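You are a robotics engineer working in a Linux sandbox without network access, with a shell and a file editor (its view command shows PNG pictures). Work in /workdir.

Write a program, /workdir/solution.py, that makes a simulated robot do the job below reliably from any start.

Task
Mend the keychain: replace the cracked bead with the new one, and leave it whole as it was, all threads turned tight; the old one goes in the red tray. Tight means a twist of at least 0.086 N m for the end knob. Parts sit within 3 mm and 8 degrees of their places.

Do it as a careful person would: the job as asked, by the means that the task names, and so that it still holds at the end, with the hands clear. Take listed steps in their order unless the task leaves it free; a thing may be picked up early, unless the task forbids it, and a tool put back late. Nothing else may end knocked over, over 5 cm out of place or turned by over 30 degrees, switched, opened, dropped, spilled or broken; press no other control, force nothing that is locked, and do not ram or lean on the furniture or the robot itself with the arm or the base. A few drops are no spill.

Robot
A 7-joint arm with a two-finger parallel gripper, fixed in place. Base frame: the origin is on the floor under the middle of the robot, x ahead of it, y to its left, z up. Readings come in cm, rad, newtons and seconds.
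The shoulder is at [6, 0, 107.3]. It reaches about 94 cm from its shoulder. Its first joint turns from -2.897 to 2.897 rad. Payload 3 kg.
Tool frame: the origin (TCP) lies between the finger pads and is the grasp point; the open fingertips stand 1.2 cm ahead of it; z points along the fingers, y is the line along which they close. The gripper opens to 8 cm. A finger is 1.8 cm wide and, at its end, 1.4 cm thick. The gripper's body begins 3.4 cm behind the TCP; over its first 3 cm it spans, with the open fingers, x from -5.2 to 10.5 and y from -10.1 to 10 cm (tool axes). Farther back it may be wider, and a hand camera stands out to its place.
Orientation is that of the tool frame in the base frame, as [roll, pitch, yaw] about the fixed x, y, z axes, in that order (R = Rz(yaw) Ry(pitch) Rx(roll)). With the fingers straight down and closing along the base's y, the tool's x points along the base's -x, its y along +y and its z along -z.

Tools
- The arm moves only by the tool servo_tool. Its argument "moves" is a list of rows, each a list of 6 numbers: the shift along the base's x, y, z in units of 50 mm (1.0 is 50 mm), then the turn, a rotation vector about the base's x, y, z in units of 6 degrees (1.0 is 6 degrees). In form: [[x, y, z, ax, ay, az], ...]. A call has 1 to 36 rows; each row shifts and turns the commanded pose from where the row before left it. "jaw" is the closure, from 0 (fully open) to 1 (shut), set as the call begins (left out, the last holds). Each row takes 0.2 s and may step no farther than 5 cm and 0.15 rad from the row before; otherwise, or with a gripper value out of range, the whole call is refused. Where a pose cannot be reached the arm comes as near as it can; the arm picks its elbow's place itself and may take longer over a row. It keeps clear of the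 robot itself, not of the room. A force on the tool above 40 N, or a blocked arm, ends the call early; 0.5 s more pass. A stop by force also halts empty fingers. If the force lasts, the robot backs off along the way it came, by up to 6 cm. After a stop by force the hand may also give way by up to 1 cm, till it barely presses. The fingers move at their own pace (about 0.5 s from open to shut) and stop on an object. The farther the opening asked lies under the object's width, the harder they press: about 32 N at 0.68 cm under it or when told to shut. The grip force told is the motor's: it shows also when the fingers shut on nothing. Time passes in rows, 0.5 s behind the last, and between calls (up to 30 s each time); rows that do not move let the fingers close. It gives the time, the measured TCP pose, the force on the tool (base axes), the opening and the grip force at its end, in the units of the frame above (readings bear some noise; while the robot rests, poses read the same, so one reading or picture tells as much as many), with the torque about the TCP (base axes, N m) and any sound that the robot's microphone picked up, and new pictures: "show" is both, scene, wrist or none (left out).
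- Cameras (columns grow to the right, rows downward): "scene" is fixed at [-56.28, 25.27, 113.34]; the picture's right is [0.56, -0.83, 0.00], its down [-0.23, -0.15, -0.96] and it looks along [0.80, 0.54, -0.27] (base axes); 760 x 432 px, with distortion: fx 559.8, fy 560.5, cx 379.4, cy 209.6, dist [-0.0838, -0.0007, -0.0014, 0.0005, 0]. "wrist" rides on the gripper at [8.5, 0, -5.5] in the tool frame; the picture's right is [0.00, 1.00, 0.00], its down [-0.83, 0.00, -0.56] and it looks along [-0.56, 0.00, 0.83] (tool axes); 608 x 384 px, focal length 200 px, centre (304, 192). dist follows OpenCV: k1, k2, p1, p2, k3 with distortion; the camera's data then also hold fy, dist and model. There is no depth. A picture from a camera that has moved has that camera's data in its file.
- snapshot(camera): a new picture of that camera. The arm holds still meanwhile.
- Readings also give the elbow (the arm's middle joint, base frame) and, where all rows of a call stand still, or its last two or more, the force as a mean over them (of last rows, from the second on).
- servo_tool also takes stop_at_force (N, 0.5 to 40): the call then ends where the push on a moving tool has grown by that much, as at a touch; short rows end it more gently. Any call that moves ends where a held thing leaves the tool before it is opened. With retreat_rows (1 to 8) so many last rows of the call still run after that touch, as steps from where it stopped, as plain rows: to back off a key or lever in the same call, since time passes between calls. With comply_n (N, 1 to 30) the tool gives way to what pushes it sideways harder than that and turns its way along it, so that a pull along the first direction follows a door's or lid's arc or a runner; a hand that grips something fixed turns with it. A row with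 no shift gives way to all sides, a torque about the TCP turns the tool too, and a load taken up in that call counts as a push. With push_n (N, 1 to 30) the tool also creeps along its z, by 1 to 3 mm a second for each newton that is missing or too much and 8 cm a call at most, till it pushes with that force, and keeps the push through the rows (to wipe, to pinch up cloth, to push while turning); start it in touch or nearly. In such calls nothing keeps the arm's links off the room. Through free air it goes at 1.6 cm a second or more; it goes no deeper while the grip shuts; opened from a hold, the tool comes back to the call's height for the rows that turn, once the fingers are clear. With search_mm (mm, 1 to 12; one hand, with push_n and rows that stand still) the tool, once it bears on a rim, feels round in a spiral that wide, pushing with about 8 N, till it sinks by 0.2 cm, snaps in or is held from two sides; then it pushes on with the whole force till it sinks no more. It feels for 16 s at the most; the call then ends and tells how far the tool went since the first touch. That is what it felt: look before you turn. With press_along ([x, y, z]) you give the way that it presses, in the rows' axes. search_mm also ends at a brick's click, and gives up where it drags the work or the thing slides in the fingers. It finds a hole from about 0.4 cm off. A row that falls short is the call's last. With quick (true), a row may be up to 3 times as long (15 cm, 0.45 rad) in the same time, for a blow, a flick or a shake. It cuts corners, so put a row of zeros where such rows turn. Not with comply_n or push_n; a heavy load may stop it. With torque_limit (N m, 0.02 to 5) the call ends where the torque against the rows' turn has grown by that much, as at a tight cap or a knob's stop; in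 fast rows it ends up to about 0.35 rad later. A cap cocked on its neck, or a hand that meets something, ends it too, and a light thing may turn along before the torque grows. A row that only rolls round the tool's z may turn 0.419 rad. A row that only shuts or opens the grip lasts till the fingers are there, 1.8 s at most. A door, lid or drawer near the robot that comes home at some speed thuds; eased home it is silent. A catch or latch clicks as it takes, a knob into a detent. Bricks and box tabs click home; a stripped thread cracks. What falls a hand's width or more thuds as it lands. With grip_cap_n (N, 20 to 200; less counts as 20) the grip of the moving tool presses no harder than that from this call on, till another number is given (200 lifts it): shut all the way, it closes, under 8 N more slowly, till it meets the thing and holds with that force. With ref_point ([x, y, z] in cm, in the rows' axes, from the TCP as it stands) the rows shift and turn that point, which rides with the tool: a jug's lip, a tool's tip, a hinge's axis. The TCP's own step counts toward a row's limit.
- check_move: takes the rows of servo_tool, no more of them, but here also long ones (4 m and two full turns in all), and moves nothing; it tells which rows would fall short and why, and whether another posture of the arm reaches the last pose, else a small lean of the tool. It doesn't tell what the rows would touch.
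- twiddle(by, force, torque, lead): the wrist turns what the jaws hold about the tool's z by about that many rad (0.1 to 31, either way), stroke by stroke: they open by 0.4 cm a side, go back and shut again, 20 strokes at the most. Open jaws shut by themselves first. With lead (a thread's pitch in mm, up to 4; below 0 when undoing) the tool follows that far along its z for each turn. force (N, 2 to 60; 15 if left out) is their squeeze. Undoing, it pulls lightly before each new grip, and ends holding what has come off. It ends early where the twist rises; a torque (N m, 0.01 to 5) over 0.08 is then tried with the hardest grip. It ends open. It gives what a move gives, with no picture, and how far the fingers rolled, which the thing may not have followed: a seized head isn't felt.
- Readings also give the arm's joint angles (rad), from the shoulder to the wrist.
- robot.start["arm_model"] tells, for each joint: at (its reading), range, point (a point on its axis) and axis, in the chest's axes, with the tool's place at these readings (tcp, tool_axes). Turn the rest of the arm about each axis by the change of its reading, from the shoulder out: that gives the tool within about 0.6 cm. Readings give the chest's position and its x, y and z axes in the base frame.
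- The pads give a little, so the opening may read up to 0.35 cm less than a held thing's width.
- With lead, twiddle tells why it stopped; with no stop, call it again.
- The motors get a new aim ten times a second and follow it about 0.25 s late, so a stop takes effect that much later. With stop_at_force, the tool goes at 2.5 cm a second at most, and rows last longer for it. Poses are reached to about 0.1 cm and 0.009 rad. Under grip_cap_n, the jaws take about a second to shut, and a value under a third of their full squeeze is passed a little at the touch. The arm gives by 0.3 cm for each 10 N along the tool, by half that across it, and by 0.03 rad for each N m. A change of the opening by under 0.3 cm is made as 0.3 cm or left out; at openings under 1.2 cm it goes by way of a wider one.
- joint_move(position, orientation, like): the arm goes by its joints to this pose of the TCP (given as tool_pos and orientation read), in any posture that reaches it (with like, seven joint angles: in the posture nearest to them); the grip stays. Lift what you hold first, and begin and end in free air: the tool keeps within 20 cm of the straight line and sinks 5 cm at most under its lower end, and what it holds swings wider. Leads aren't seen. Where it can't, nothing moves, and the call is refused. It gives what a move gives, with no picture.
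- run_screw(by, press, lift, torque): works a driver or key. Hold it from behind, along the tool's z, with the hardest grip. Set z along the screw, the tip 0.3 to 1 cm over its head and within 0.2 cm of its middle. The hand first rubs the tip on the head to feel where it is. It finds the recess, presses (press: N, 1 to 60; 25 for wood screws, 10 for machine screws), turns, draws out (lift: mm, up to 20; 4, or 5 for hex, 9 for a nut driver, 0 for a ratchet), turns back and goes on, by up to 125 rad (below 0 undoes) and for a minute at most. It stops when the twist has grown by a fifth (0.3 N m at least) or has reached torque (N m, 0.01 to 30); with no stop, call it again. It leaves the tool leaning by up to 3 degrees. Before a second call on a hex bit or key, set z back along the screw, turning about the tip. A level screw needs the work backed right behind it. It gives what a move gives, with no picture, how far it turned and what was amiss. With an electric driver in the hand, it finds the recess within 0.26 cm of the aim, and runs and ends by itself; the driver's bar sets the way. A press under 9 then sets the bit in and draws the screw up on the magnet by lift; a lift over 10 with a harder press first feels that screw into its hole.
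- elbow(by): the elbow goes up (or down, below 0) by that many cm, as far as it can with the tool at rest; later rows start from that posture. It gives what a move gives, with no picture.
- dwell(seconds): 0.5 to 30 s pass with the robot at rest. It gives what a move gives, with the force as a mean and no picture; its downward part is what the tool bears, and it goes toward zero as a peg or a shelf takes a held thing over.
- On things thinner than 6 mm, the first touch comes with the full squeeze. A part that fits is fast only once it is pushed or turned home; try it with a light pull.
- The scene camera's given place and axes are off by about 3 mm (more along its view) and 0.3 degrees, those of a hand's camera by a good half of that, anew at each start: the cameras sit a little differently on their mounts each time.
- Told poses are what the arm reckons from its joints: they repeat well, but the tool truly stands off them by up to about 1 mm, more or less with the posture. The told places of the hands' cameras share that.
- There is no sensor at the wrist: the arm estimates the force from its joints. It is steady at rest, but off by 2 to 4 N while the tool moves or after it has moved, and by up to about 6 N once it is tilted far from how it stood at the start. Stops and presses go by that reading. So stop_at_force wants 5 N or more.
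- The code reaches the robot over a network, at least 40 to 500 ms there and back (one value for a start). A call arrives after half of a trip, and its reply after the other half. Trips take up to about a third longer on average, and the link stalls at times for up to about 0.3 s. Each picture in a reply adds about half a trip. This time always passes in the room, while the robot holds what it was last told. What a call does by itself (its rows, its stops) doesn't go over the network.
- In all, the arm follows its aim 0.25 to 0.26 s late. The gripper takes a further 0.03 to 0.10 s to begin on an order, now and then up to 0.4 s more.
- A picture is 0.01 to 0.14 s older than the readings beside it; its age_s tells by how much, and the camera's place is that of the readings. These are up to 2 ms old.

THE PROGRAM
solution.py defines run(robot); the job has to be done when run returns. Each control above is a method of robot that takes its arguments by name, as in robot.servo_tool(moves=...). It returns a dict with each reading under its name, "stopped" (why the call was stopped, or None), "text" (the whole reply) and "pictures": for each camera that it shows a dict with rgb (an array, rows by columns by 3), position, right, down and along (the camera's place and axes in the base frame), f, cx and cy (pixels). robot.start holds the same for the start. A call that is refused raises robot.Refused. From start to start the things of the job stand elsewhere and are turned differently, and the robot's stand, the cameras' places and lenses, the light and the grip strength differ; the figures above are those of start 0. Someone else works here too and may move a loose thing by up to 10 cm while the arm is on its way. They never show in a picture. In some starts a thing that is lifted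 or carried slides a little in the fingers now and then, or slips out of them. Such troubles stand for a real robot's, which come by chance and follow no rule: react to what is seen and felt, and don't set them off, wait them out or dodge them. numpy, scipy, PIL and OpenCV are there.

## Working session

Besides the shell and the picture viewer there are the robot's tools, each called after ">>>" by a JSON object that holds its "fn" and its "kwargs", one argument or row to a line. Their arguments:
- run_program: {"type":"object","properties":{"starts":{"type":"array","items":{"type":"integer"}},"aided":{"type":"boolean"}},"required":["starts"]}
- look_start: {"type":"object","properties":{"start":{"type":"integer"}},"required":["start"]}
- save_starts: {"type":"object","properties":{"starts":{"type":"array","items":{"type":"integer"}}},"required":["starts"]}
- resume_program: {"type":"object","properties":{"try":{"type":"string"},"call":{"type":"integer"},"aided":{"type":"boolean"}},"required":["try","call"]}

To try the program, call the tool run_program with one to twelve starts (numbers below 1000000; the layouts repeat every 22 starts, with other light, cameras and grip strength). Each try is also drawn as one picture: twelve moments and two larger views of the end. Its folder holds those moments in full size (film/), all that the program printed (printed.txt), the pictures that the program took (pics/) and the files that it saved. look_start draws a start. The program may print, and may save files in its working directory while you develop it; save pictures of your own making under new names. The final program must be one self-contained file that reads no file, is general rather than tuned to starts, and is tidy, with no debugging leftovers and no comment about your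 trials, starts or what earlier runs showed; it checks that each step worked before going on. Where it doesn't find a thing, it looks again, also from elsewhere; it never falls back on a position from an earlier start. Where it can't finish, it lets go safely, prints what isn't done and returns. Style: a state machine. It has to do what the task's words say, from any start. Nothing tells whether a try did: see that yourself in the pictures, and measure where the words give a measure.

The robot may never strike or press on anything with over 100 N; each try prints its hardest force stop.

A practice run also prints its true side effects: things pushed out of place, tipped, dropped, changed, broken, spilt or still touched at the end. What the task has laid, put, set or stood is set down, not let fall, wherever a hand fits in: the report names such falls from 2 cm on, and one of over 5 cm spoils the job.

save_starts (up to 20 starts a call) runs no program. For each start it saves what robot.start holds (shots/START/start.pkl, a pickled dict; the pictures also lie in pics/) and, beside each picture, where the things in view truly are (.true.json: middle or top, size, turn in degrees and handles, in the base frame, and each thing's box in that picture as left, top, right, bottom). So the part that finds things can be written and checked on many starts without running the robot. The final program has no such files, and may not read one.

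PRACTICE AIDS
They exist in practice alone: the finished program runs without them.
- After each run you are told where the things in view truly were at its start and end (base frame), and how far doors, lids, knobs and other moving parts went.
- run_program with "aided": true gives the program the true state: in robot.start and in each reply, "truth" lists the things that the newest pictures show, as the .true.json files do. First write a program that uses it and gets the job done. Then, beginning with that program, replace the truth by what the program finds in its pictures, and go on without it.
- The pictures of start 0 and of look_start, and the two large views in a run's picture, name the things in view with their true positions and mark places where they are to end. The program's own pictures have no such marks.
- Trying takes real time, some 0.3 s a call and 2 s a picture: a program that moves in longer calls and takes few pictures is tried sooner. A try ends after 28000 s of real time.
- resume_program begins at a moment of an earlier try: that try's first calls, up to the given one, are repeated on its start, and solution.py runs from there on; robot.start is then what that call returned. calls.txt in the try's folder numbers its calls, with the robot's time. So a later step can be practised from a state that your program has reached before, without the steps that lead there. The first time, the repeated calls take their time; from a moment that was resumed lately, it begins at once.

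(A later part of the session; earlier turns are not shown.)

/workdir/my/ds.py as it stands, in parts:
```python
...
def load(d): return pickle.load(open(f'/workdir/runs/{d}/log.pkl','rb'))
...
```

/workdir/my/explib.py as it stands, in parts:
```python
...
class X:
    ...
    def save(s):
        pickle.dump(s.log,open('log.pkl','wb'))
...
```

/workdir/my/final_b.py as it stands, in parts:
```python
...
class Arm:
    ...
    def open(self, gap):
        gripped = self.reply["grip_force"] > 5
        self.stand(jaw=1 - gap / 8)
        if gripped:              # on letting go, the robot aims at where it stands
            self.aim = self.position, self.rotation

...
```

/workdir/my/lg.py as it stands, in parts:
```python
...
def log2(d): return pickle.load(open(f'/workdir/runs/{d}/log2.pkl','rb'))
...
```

View /workdir/runs/057_start218/film.png

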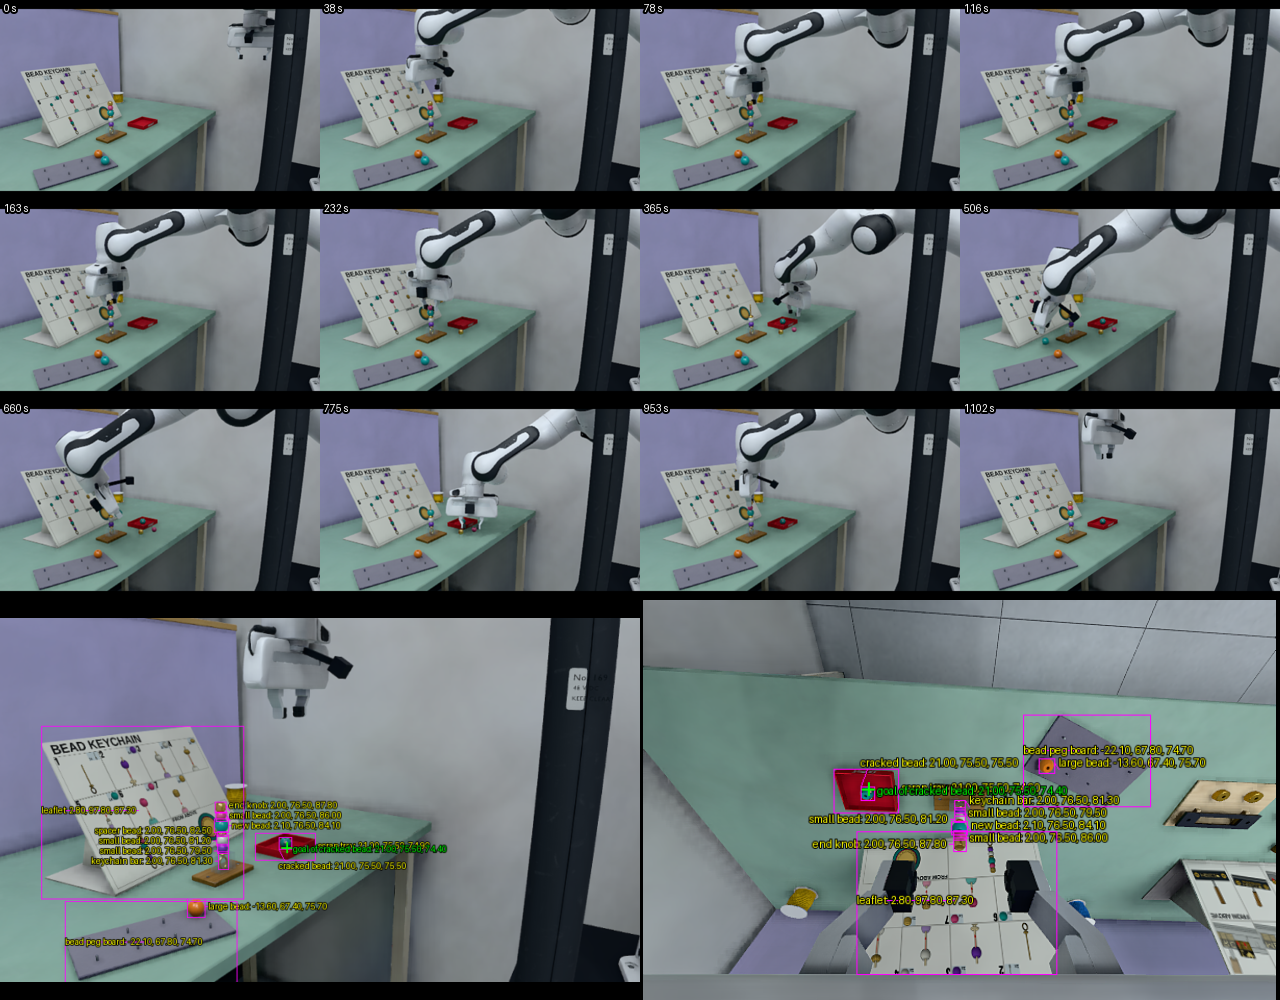

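```bash
cd /workdir && grep -h -i -r "twiddle\|torque against\|twist" runs/04[34]_start1*/printed.txt runs/03*_start*/printed.txt 2>/dev/null | cut -c1-330 | tail -12; echo ---; grep -l -i "twiddle" runs/*/printed.txt | tail -8; echo ---; tail -32 runs/057_start218/calls.txt; cat my/build.sh; sed -n 1,80p my/dev.py
```

```text
---
---
473 952.7 s twiddle
474 953.6 s servo_tool
475 1000.7 s twiddle
476 1001.6 s servo_tool
477 1039.4 s twiddle
478 1040.3 s servo_tool
479 1060.4 s twiddle
480 1061.3 s servo_tool
481 1064.3 s servo_tool
482 1065.5 s servo_tool
483 1067.5 s servo_tool
484 1068.7 s servo_tool
485 1070.2 s servo_tool
486 1072.3 s servo_tool
487 1073.2 s servo_tool
488 1075.9 s servo_tool
489 1076.8 s servo_tool
490 1079.4 s servo_tool
491 1080.3 s servo_tool
492 1081.8 s elbow
493 1083.7 s servo_tool
494 1086.2 s servo_tool
495 1087.1 s servo_tool
496 1089.7 s servo_tool
497 1090.6 s servo_tool
498 1094.1 s servo_tool
499 1095.0 s servo_tool
500 1097.2 s servo_tool
501 1098.1 s servo_tool
502 1099.3 s servo_tool
503 1101.2 s servo_tool
504 1102.1 s servo_tool
#!/bin/bash
# build.sh [final | dev [injection file]]
cd /workdir/my
if [ "$1" = final ]; then cat src/[a-d]_*.py > ../solution.py; else cat src/[a-d]_*.py dev.py $2 > ../solution.py; fi
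python -m py_compile ../solution.py && wc -l ../solution.py; rm -rf ../__pycache__


# ======================= development wrapper =======================
import pickle, sys, time, traceback
np.set_printoptions(precision=2, suppress=True, linewidth=200)
class Proxy:
    def __init__(s, robot):
        s.r = robot; s.start = robot.start; s.Refused = robot.Refused; s.log = [('start', {}, dict(robot.start))]; s.truth = {}; s.t = 0; s.out = open('notes.txt', 'w'); s.hook = None
    def say(s, *a):
        print('[%d %.0f]' % (len(s.log) - 1, s.t), *a, file=s.out, flush=True)
    def __getattr__(s, name):
        def call(**kw):
            tag = '/'.join([f.name for f in traceback.extract_stack()[:-1] if f.name not in ('run', 'wrapped', '<module>', 'servo', 'follow', 'picture', 'stand') and 'solution' in f.filename])
            if s.hook: s.hook(name, kw, tag)
            r = getattr(s.r, name)(**kw)
            s.log.append((tag, kw, dict(r))); s.t = r.get('time', s.t)
            if r.get('pictures') and r.get('truth'): s.truth = r['truth']
            snd = [l for l in r['text'].split('\n') if 'sound' in l]
            if snd or (r.get('stopped') and ('feel' not in tag or 'as much' not in r['stopped'])): s.say('  !', tag, (r.get('stopped') or '')[:70], snd, r.get('fingers rolled', ''))
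            return r
        return call
def true_of(px, part, centre):
    n = 'small bead' if part.name in ('pink bead', 'purple bead') else part.name
    L = [t for t in px.truth if t['name'] == n]
    if not L: return ''
    t = min(L, key=lambda t: np.linalg.norm(np.array(t['centre']) - centre))
    return 'err %s tilt %s yaw %s' % (centre - t['centre'], t['tilt'], t['yaw'])
def trace(px):
    def wrap(name, after):
        f = getattr(Job, name)
        def wrapped(self, *a, **k):
            r = f(self, *a, **k); m = after(self, r, *a, **k)
            if m is not None: px.say(name, m)
            return r
        setattr(Job, name, wrapped)
    tl = lambda p: round(float(np.degrees(np.arccos(np.clip(p.axis[2], -1, 1)))))
    wrap('seen_on_bar', lambda s, r, v, p, **k: f'{p.name} ' + (f'{p.centre - s.foot} {true_of(px, p, p.centre)}' if r else 'no'))
    wrap('examine', lambda s, r, p, pl: f'{p.name} at {pl} ' + (f'-> {p.centre} tilt {tl(p)} | {true_of(px, p, p.centre)}' if r else 'no'))
    wrap('pull', lambda s, r, *a: r)
    wrap('survey', lambda s, r, *a: f'{a} tray {np.array(s.terrain.tray_box[1])}')
    wrap('bar_tip', lambda s, r, v: r - s.foot)
    wrap('roll_free', lambda s, r, p: str(s.terrain.way_out(p.centre)) + str(s.arm.pose[1:]))
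    wrap('best_grasp', lambda s, r, p: r and f'{r[0].position - p.centre} turn {r[0].heading - azimuth(r[0].position):.2f} pitch {r[0].pitch:.2f} gap {r[1]:.1f} room {s.terrain.room(*r):.1f}')
    wrap('free_spot', lambda s, r, p: f'{r[0]} turn {r[1] - azimuth(r[0]):.2f} pitch {p:.2f} from bar {level_distance(r[0], s.foot):.1f}')
    wrap('take', lambda s, r, p: None if len(px.log) > 3 and 'unscrew' in px.log[-1][0] else f'{p.name} {s.hold.centre} {s.hold.axis} gap {s.arm.gap}')
    wrap('check_hold', lambda s, r: f'{s.hold.centre} {true_of(px, s.hold.part, s.arm.position + s.arm.rotation @ s.hold.centre)}')
    wrap('let_go', lambda s, r: '')
    for st in list(State)[:-1]: wrap(st.name.lower(), lambda s, r: f'=> {r.name}')
    off = Job.offers
    def offers(self, *a, **k):
        for d in off(self, *a, **k):
            px.say('offer depth %.2f' % d); yield d
    Job.offers = offers
def inject(px, job): pass
def run(robot):
    px = Proxy(robot); trace(px); job = Job(px); inject(px, job)
    said = []
    globals()['print'] = lambda *a, **k: __import__('builtins').print(*a, **k) if k else (px.say('>>', *a), said.append(str(a[0])))
    try: job.run()
    except Exception:
        px.say(traceback.format_exc()); print('CRASH', traceback.format_exc()[-90:])
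    finally:
        print(len(said) - 1, 'troubles;', said[-1][:80], flush=True); pickle.dump(px.log, open('log2.pkl', 'wb'))
_grip = Arm.grip
def grip(self, force=GRIP_FORCE):
    if force == 20 and self.robot.truth:
        self.look(); self.robot.say('before twist', [t['yaw'] for t in self.robot.truth if t['name'] in ('end knob', 'keychain bar')])
    _grip(self, force)
Arm.grip = grip
```

```bash
cd /workdir && python3 - <<'E'
from PIL import Image, ImageDraw
import glob
ims=[]
for s in range(213,224):
    f=sorted(glob.glob(f'runs/057_start{s}/film/*.png'))[-1]
    im=Image.open(f).convert('RGB'); 
    im=im.resize((570,324)); ImageDraw.Draw(im).text((5,5),str(s),fill=(255,255,0)); ims.append(im)
W=Image.new('RGB',(570*3,324*4))
for i,im in enumerate(ims): W.paste(im,((i%3)*570,(i//3)*324))
W.save('my/ends_057.png')
E
```

```text
(no output)
```

View /workdir/my/ends_057.png

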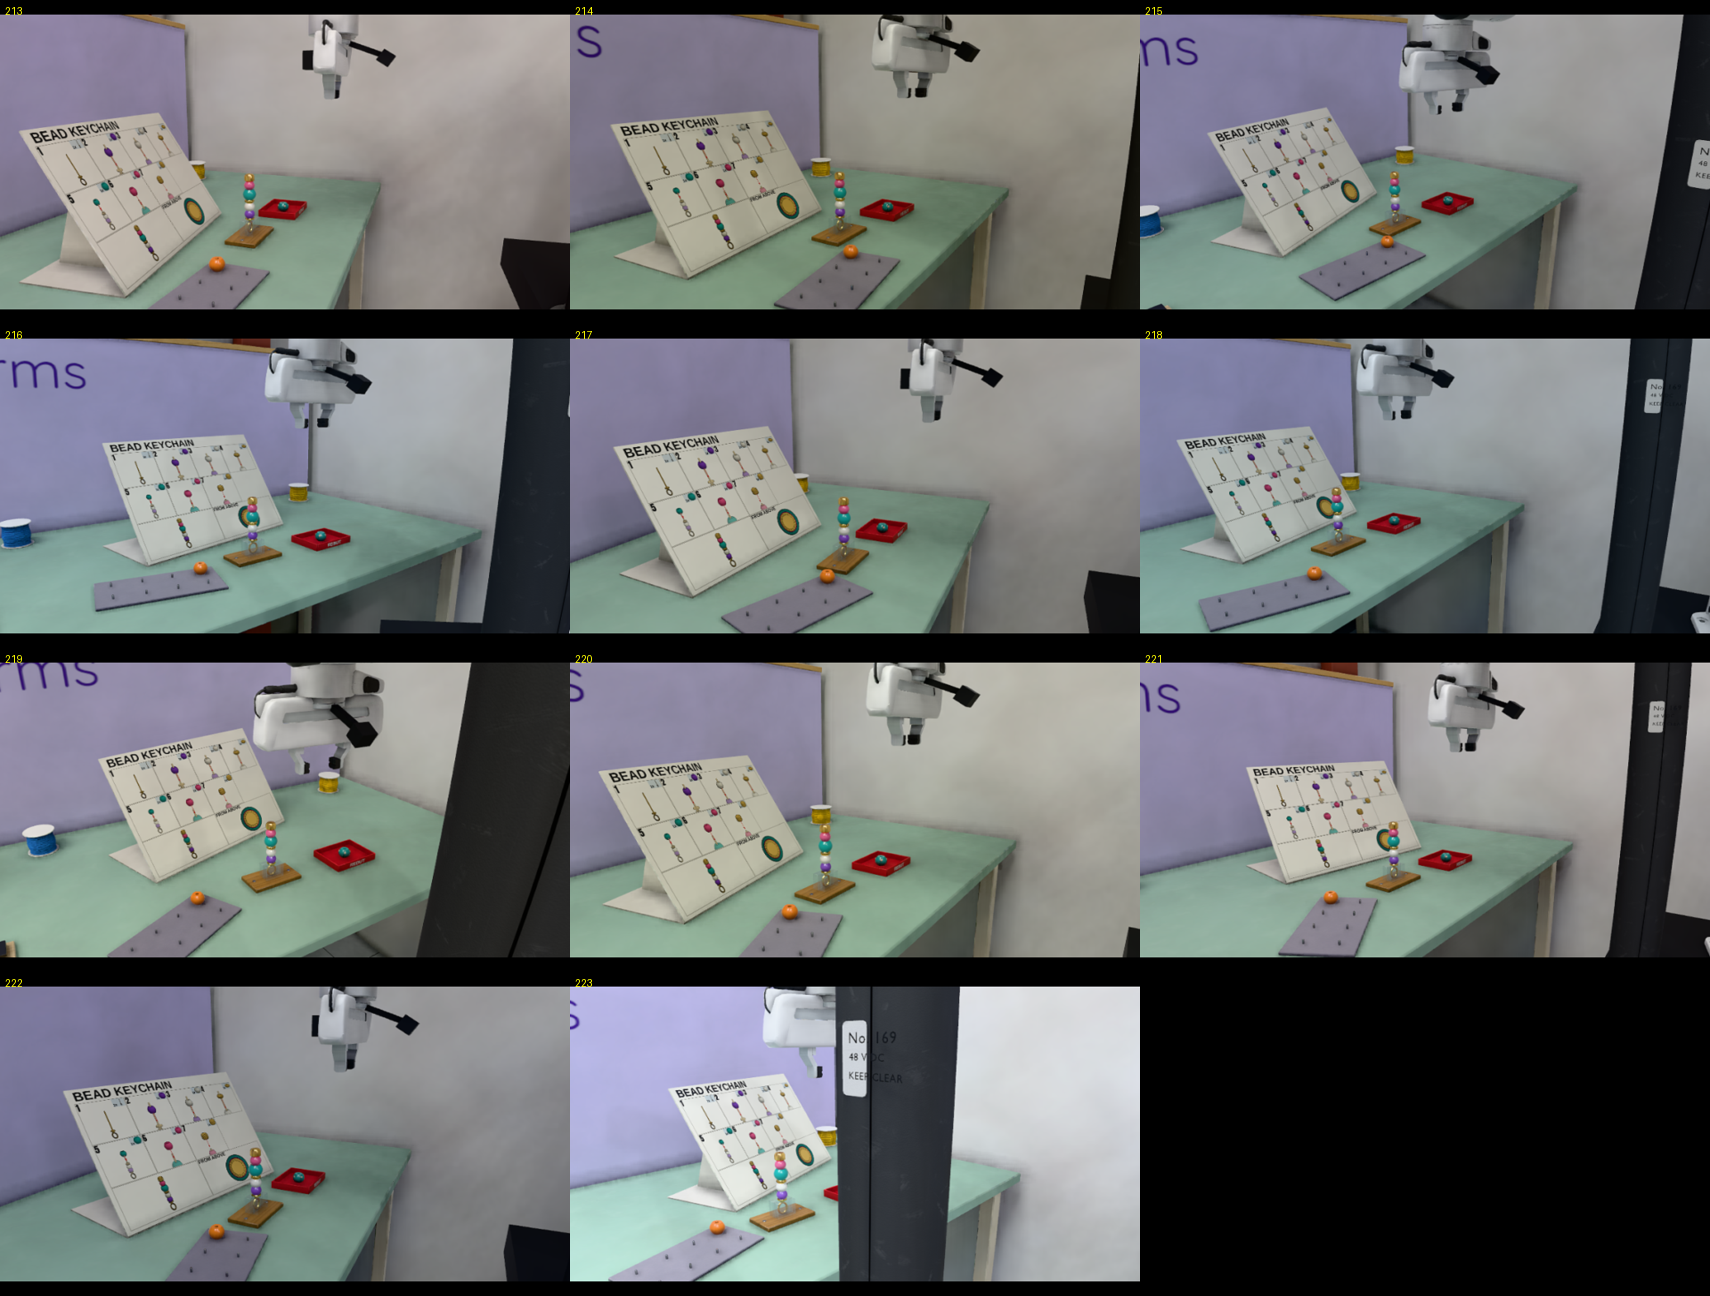

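```bash
cd /workdir && python3 - <<'E'
import glob,pickle,re
fs=sorted(glob.glob('runs/*/log2.pkl'))
print(len(fs))
n=0
for f in fs[::-1]:
    try: L=pickle.load(open(f,'rb'))
    except Exception as e: continue
    idx=[i for i,(t,kw,r) in enumerate(L) if 'lead' in kw]
    if not idx: continue
    i=idx[-1]
    print(f, 'limit',L[i][1].get('torque'),'|',L[i][2]['stopped'],'| rolled',L[i][2].get('fingers rolled'))
    if n<2: print(L[i][2]['text'][:900])
    print('    after:',[(round(r['ft_torque'][2],3), round(r['grip_force'],1)) for t,kw,r in L[i:i+6] if 'ft_torque' in r])
    n+=1
    if n>=14: break
E
grep -h "held thing left\|blocked\|has moved" runs/05[67]_start*/printed.txt | sed 's/.*: \(the held thing left\|the arm was blocked\|the end knob has moved\).*/\1/' | sort | uniq -c; grep -c "held thing left" runs/05[67]_start*/printed.txt
```

```text
94
runs/055_start41/log2.pkl limit 0.125 | the twist at the wrist rose to the torque asked for | rolled 0.035
time: 1649.3
tool_pos: [2.1, 66.57, 88.08]
orientation: [-3.138, 0.009, -2.677]
contact_force: [-1.7, 1.4, -0.4]
mean force: [-1.72, 1.47, -0.33]
ft_torque: [-0.22, -0.24, 0.16]
finger_gap: 2.98
grip_force: 0.1
joint angles: [1.379, 0.604, 0.284, 1.74, -0.23, 0.829, 1.307]
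elbow: [8.38, 24.5, 128.8]
chest position: [0.01, -0.01, 107.31]
chest axes: [[1.0, 0.0, 0.0], [0.0, 1.0, 0.0], [0.0, 0.0, 1.0]]
fingers rolled: 0.035
strokes: 2
stopped: the twist at the wrist rose to the torque asked for
    after: [(0.16, 0.1), (0.17, 0.1), (0.04, 0.0), (0.05, 0.0), (0.07, 16.6), (0.06, 21.7)]
runs/055_start38/log2.pkl limit 0.125 | the twist at the wrist rose to the torque asked for | rolled 0.367
time: 955.2
tool_pos: [11.92, 66.52, 88.15]
orientation: [-3.142, -0.004, -3.039]
contact_force: [-2.6, 0.3, 0.5]
mean force: [-2.58, 0.39, 0.53]
ft_torque: [-0.09, -0.3, 0.01]
finger_gap: 3.08
grip_force: 0.0
joint angles: [1.471, 0.585, 0.01, 1.738, -0.003, 0.819, 1.381]
elbow: [8.29, 24.2, 129.11]
chest position: [0.01, 0.01, 107.3]
chest axes: [[1.0, 0.0, 0.0], [0.0, 1.0, 0.0], [0.0, 0.0, 1.0]]
fingers rolled: 0.367
strokes: 2
stopped: the twist at the wrist rose to the torque asked for
    after: [(0.01, 0.0), (0.0, 0.1), (0.03, 0.1), (0.04, 0.1), (0.07, 20.5), (0.17, 18.6)]
runs/055_start34/log2.pkl limit 0.125 | the twist at the wrist rose to the torque asked for | rolled 0.401
    after: [(0.11, 0.1), (0.11, 0.0), (-0.06, 0.1), (-0.08, 0.0), (-0.08, 17.2), (-0.07, 17.2)]
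runs/055_start27/log2.pkl limit 0.125 | the twist at the wrist rose to the torque asked for | rolled 0.035
    after: [(0.06, 0.1), (0.05, 0.1), (-0.02, 0.0), (0.02, 0.1), (0.0, 19.7), (0.13, 21.0)]
runs/055_start26/log2.pkl limit 0.125 | the twist at the wrist rose to the torque asked for | rolled 0.14
    after: [(-0.27, 0.1), (-0.27, 0.1), (0.02, 0.1), (0.03, 0.0), (0.03, 18.2), (0.0, 18.0)]
runs/055_start23/log2.pkl limit 0.125 | the twist at the wrist rose to the torque asked for | rolled 0.035
    after: [(-0.16, 0.1), (-0.04, 0.0), (-0.06, 0.1), (-0.05, 0.1), (-0.06, 18.3), (0.1, 18.2)]
runs/045_start115/log2.pkl limit 0.125 | the twist at the wrist rose to the torque asked for | rolled 0.035
    after: [(-0.13, 0.1), (-0.14, 0.0), (-0.29, 0.1), (-0.39, 0.1), (-0.4, 17.3), (0.04, 20.0)]
runs/045_start114/log2.pkl limit 0.125 | the twist at the wrist rose to the torque asked for | rolled 0.052
    after: [(0.04, 0.1), (0.07, 0.2), (0.14, 0.0), (0.15, 0.1), (0.13, 20.9), (0.25, 18.9)]
runs/045_start104/log2.pkl limit 0.125 | the twist at the wrist rose to the torque asked for | rolled 0.035
    after: [(0.02, 0.1), (0.02, 0.1), (0.01, 0.0), (0.01, 0.0), (0.01, 19.5), (0.27, 19.4)]
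runs/041_start20/log2.pkl limit 0.125 | the twist at the wrist rose to the torque asked for | rolled 0.035
    after: [(-0.04, 0.1), (-0.01, 0.0), (-0.07, 0.1), (-0.07, 0.1), (-0.07, 17.1), (0.05, 20.2)]
runs/040_start9/log2.pkl limit 0.125 | the twist at the wrist rose to the torque asked for | rolled 0.035
    after: [(-0.19, 0.0), (-0.14, 0.1), (-0.16, 0.0), (-0.16, 0.1), (-0.15, 16.2), (-0.26, 14.7)]
runs/040_start83/log2.pkl limit 0.125 | the twist at the wrist rose to the torque asked for | rolled 0.14
    after: [(-0.14, 0.2), (-0.04, 0.1), (-0.03, 0.1), (-0.02, 0.1), (-0.02, 18.4), (-0.04, 19.7)]
runs/040_start5/log2.pkl limit 0.125 | the twist at the wrist rose to the torque asked for | rolled 0.035
    after: [(-0.02, 0.0), (0.0, 0.1), (0.18, 0.1), (0.17, 0.1), (0.16, 17.3), (0.2, 18.3)]
runs/040_start19/log2.pkl limit 0.125 | the twist at the wrist rose to the torque asked for | rolled 0.14
    after: [(0.19, 0.1), (0.28, 0.2), (0.18, 0.1), (0.17, 0.1), (0.17, 18.7), (0.22, 17.2)]
      2 the arm was blocked
      1 the end knob has moved
     17 the held thing left
runs/056_start202/printed.txt:0
runs/056_start203/printed.txt:1
runs/056_start204/printed.txt:1
runs/056_start205/printed.txt:2
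runs/056_start206/printed.txt:0
runs/056_start207/printed.txt:1
runs/056_start208/printed.txt:0
runs/056_start209/printed.txt:1
runs/056_start210/printed.txt:0
runs/056_start211/printed.txt:0
runs/056_start212/printed.txt:2
runs/057_start213/printed.txt:0
runs/057_start214/printed.txt:0
runs/057_start215/printed.txt:0
runs/057_start216/printed.txt:3
runs/057_start217/printed.txt:0
runs/057_start218/printed.txt:4
runs/057_start219/printed.txt:0
runs/057_start220/printed.txt:1
runs/057_start221/printed.txt:1
runs/057_start222/printed.txt:0
runs/057_start223/printed.txt:0
```

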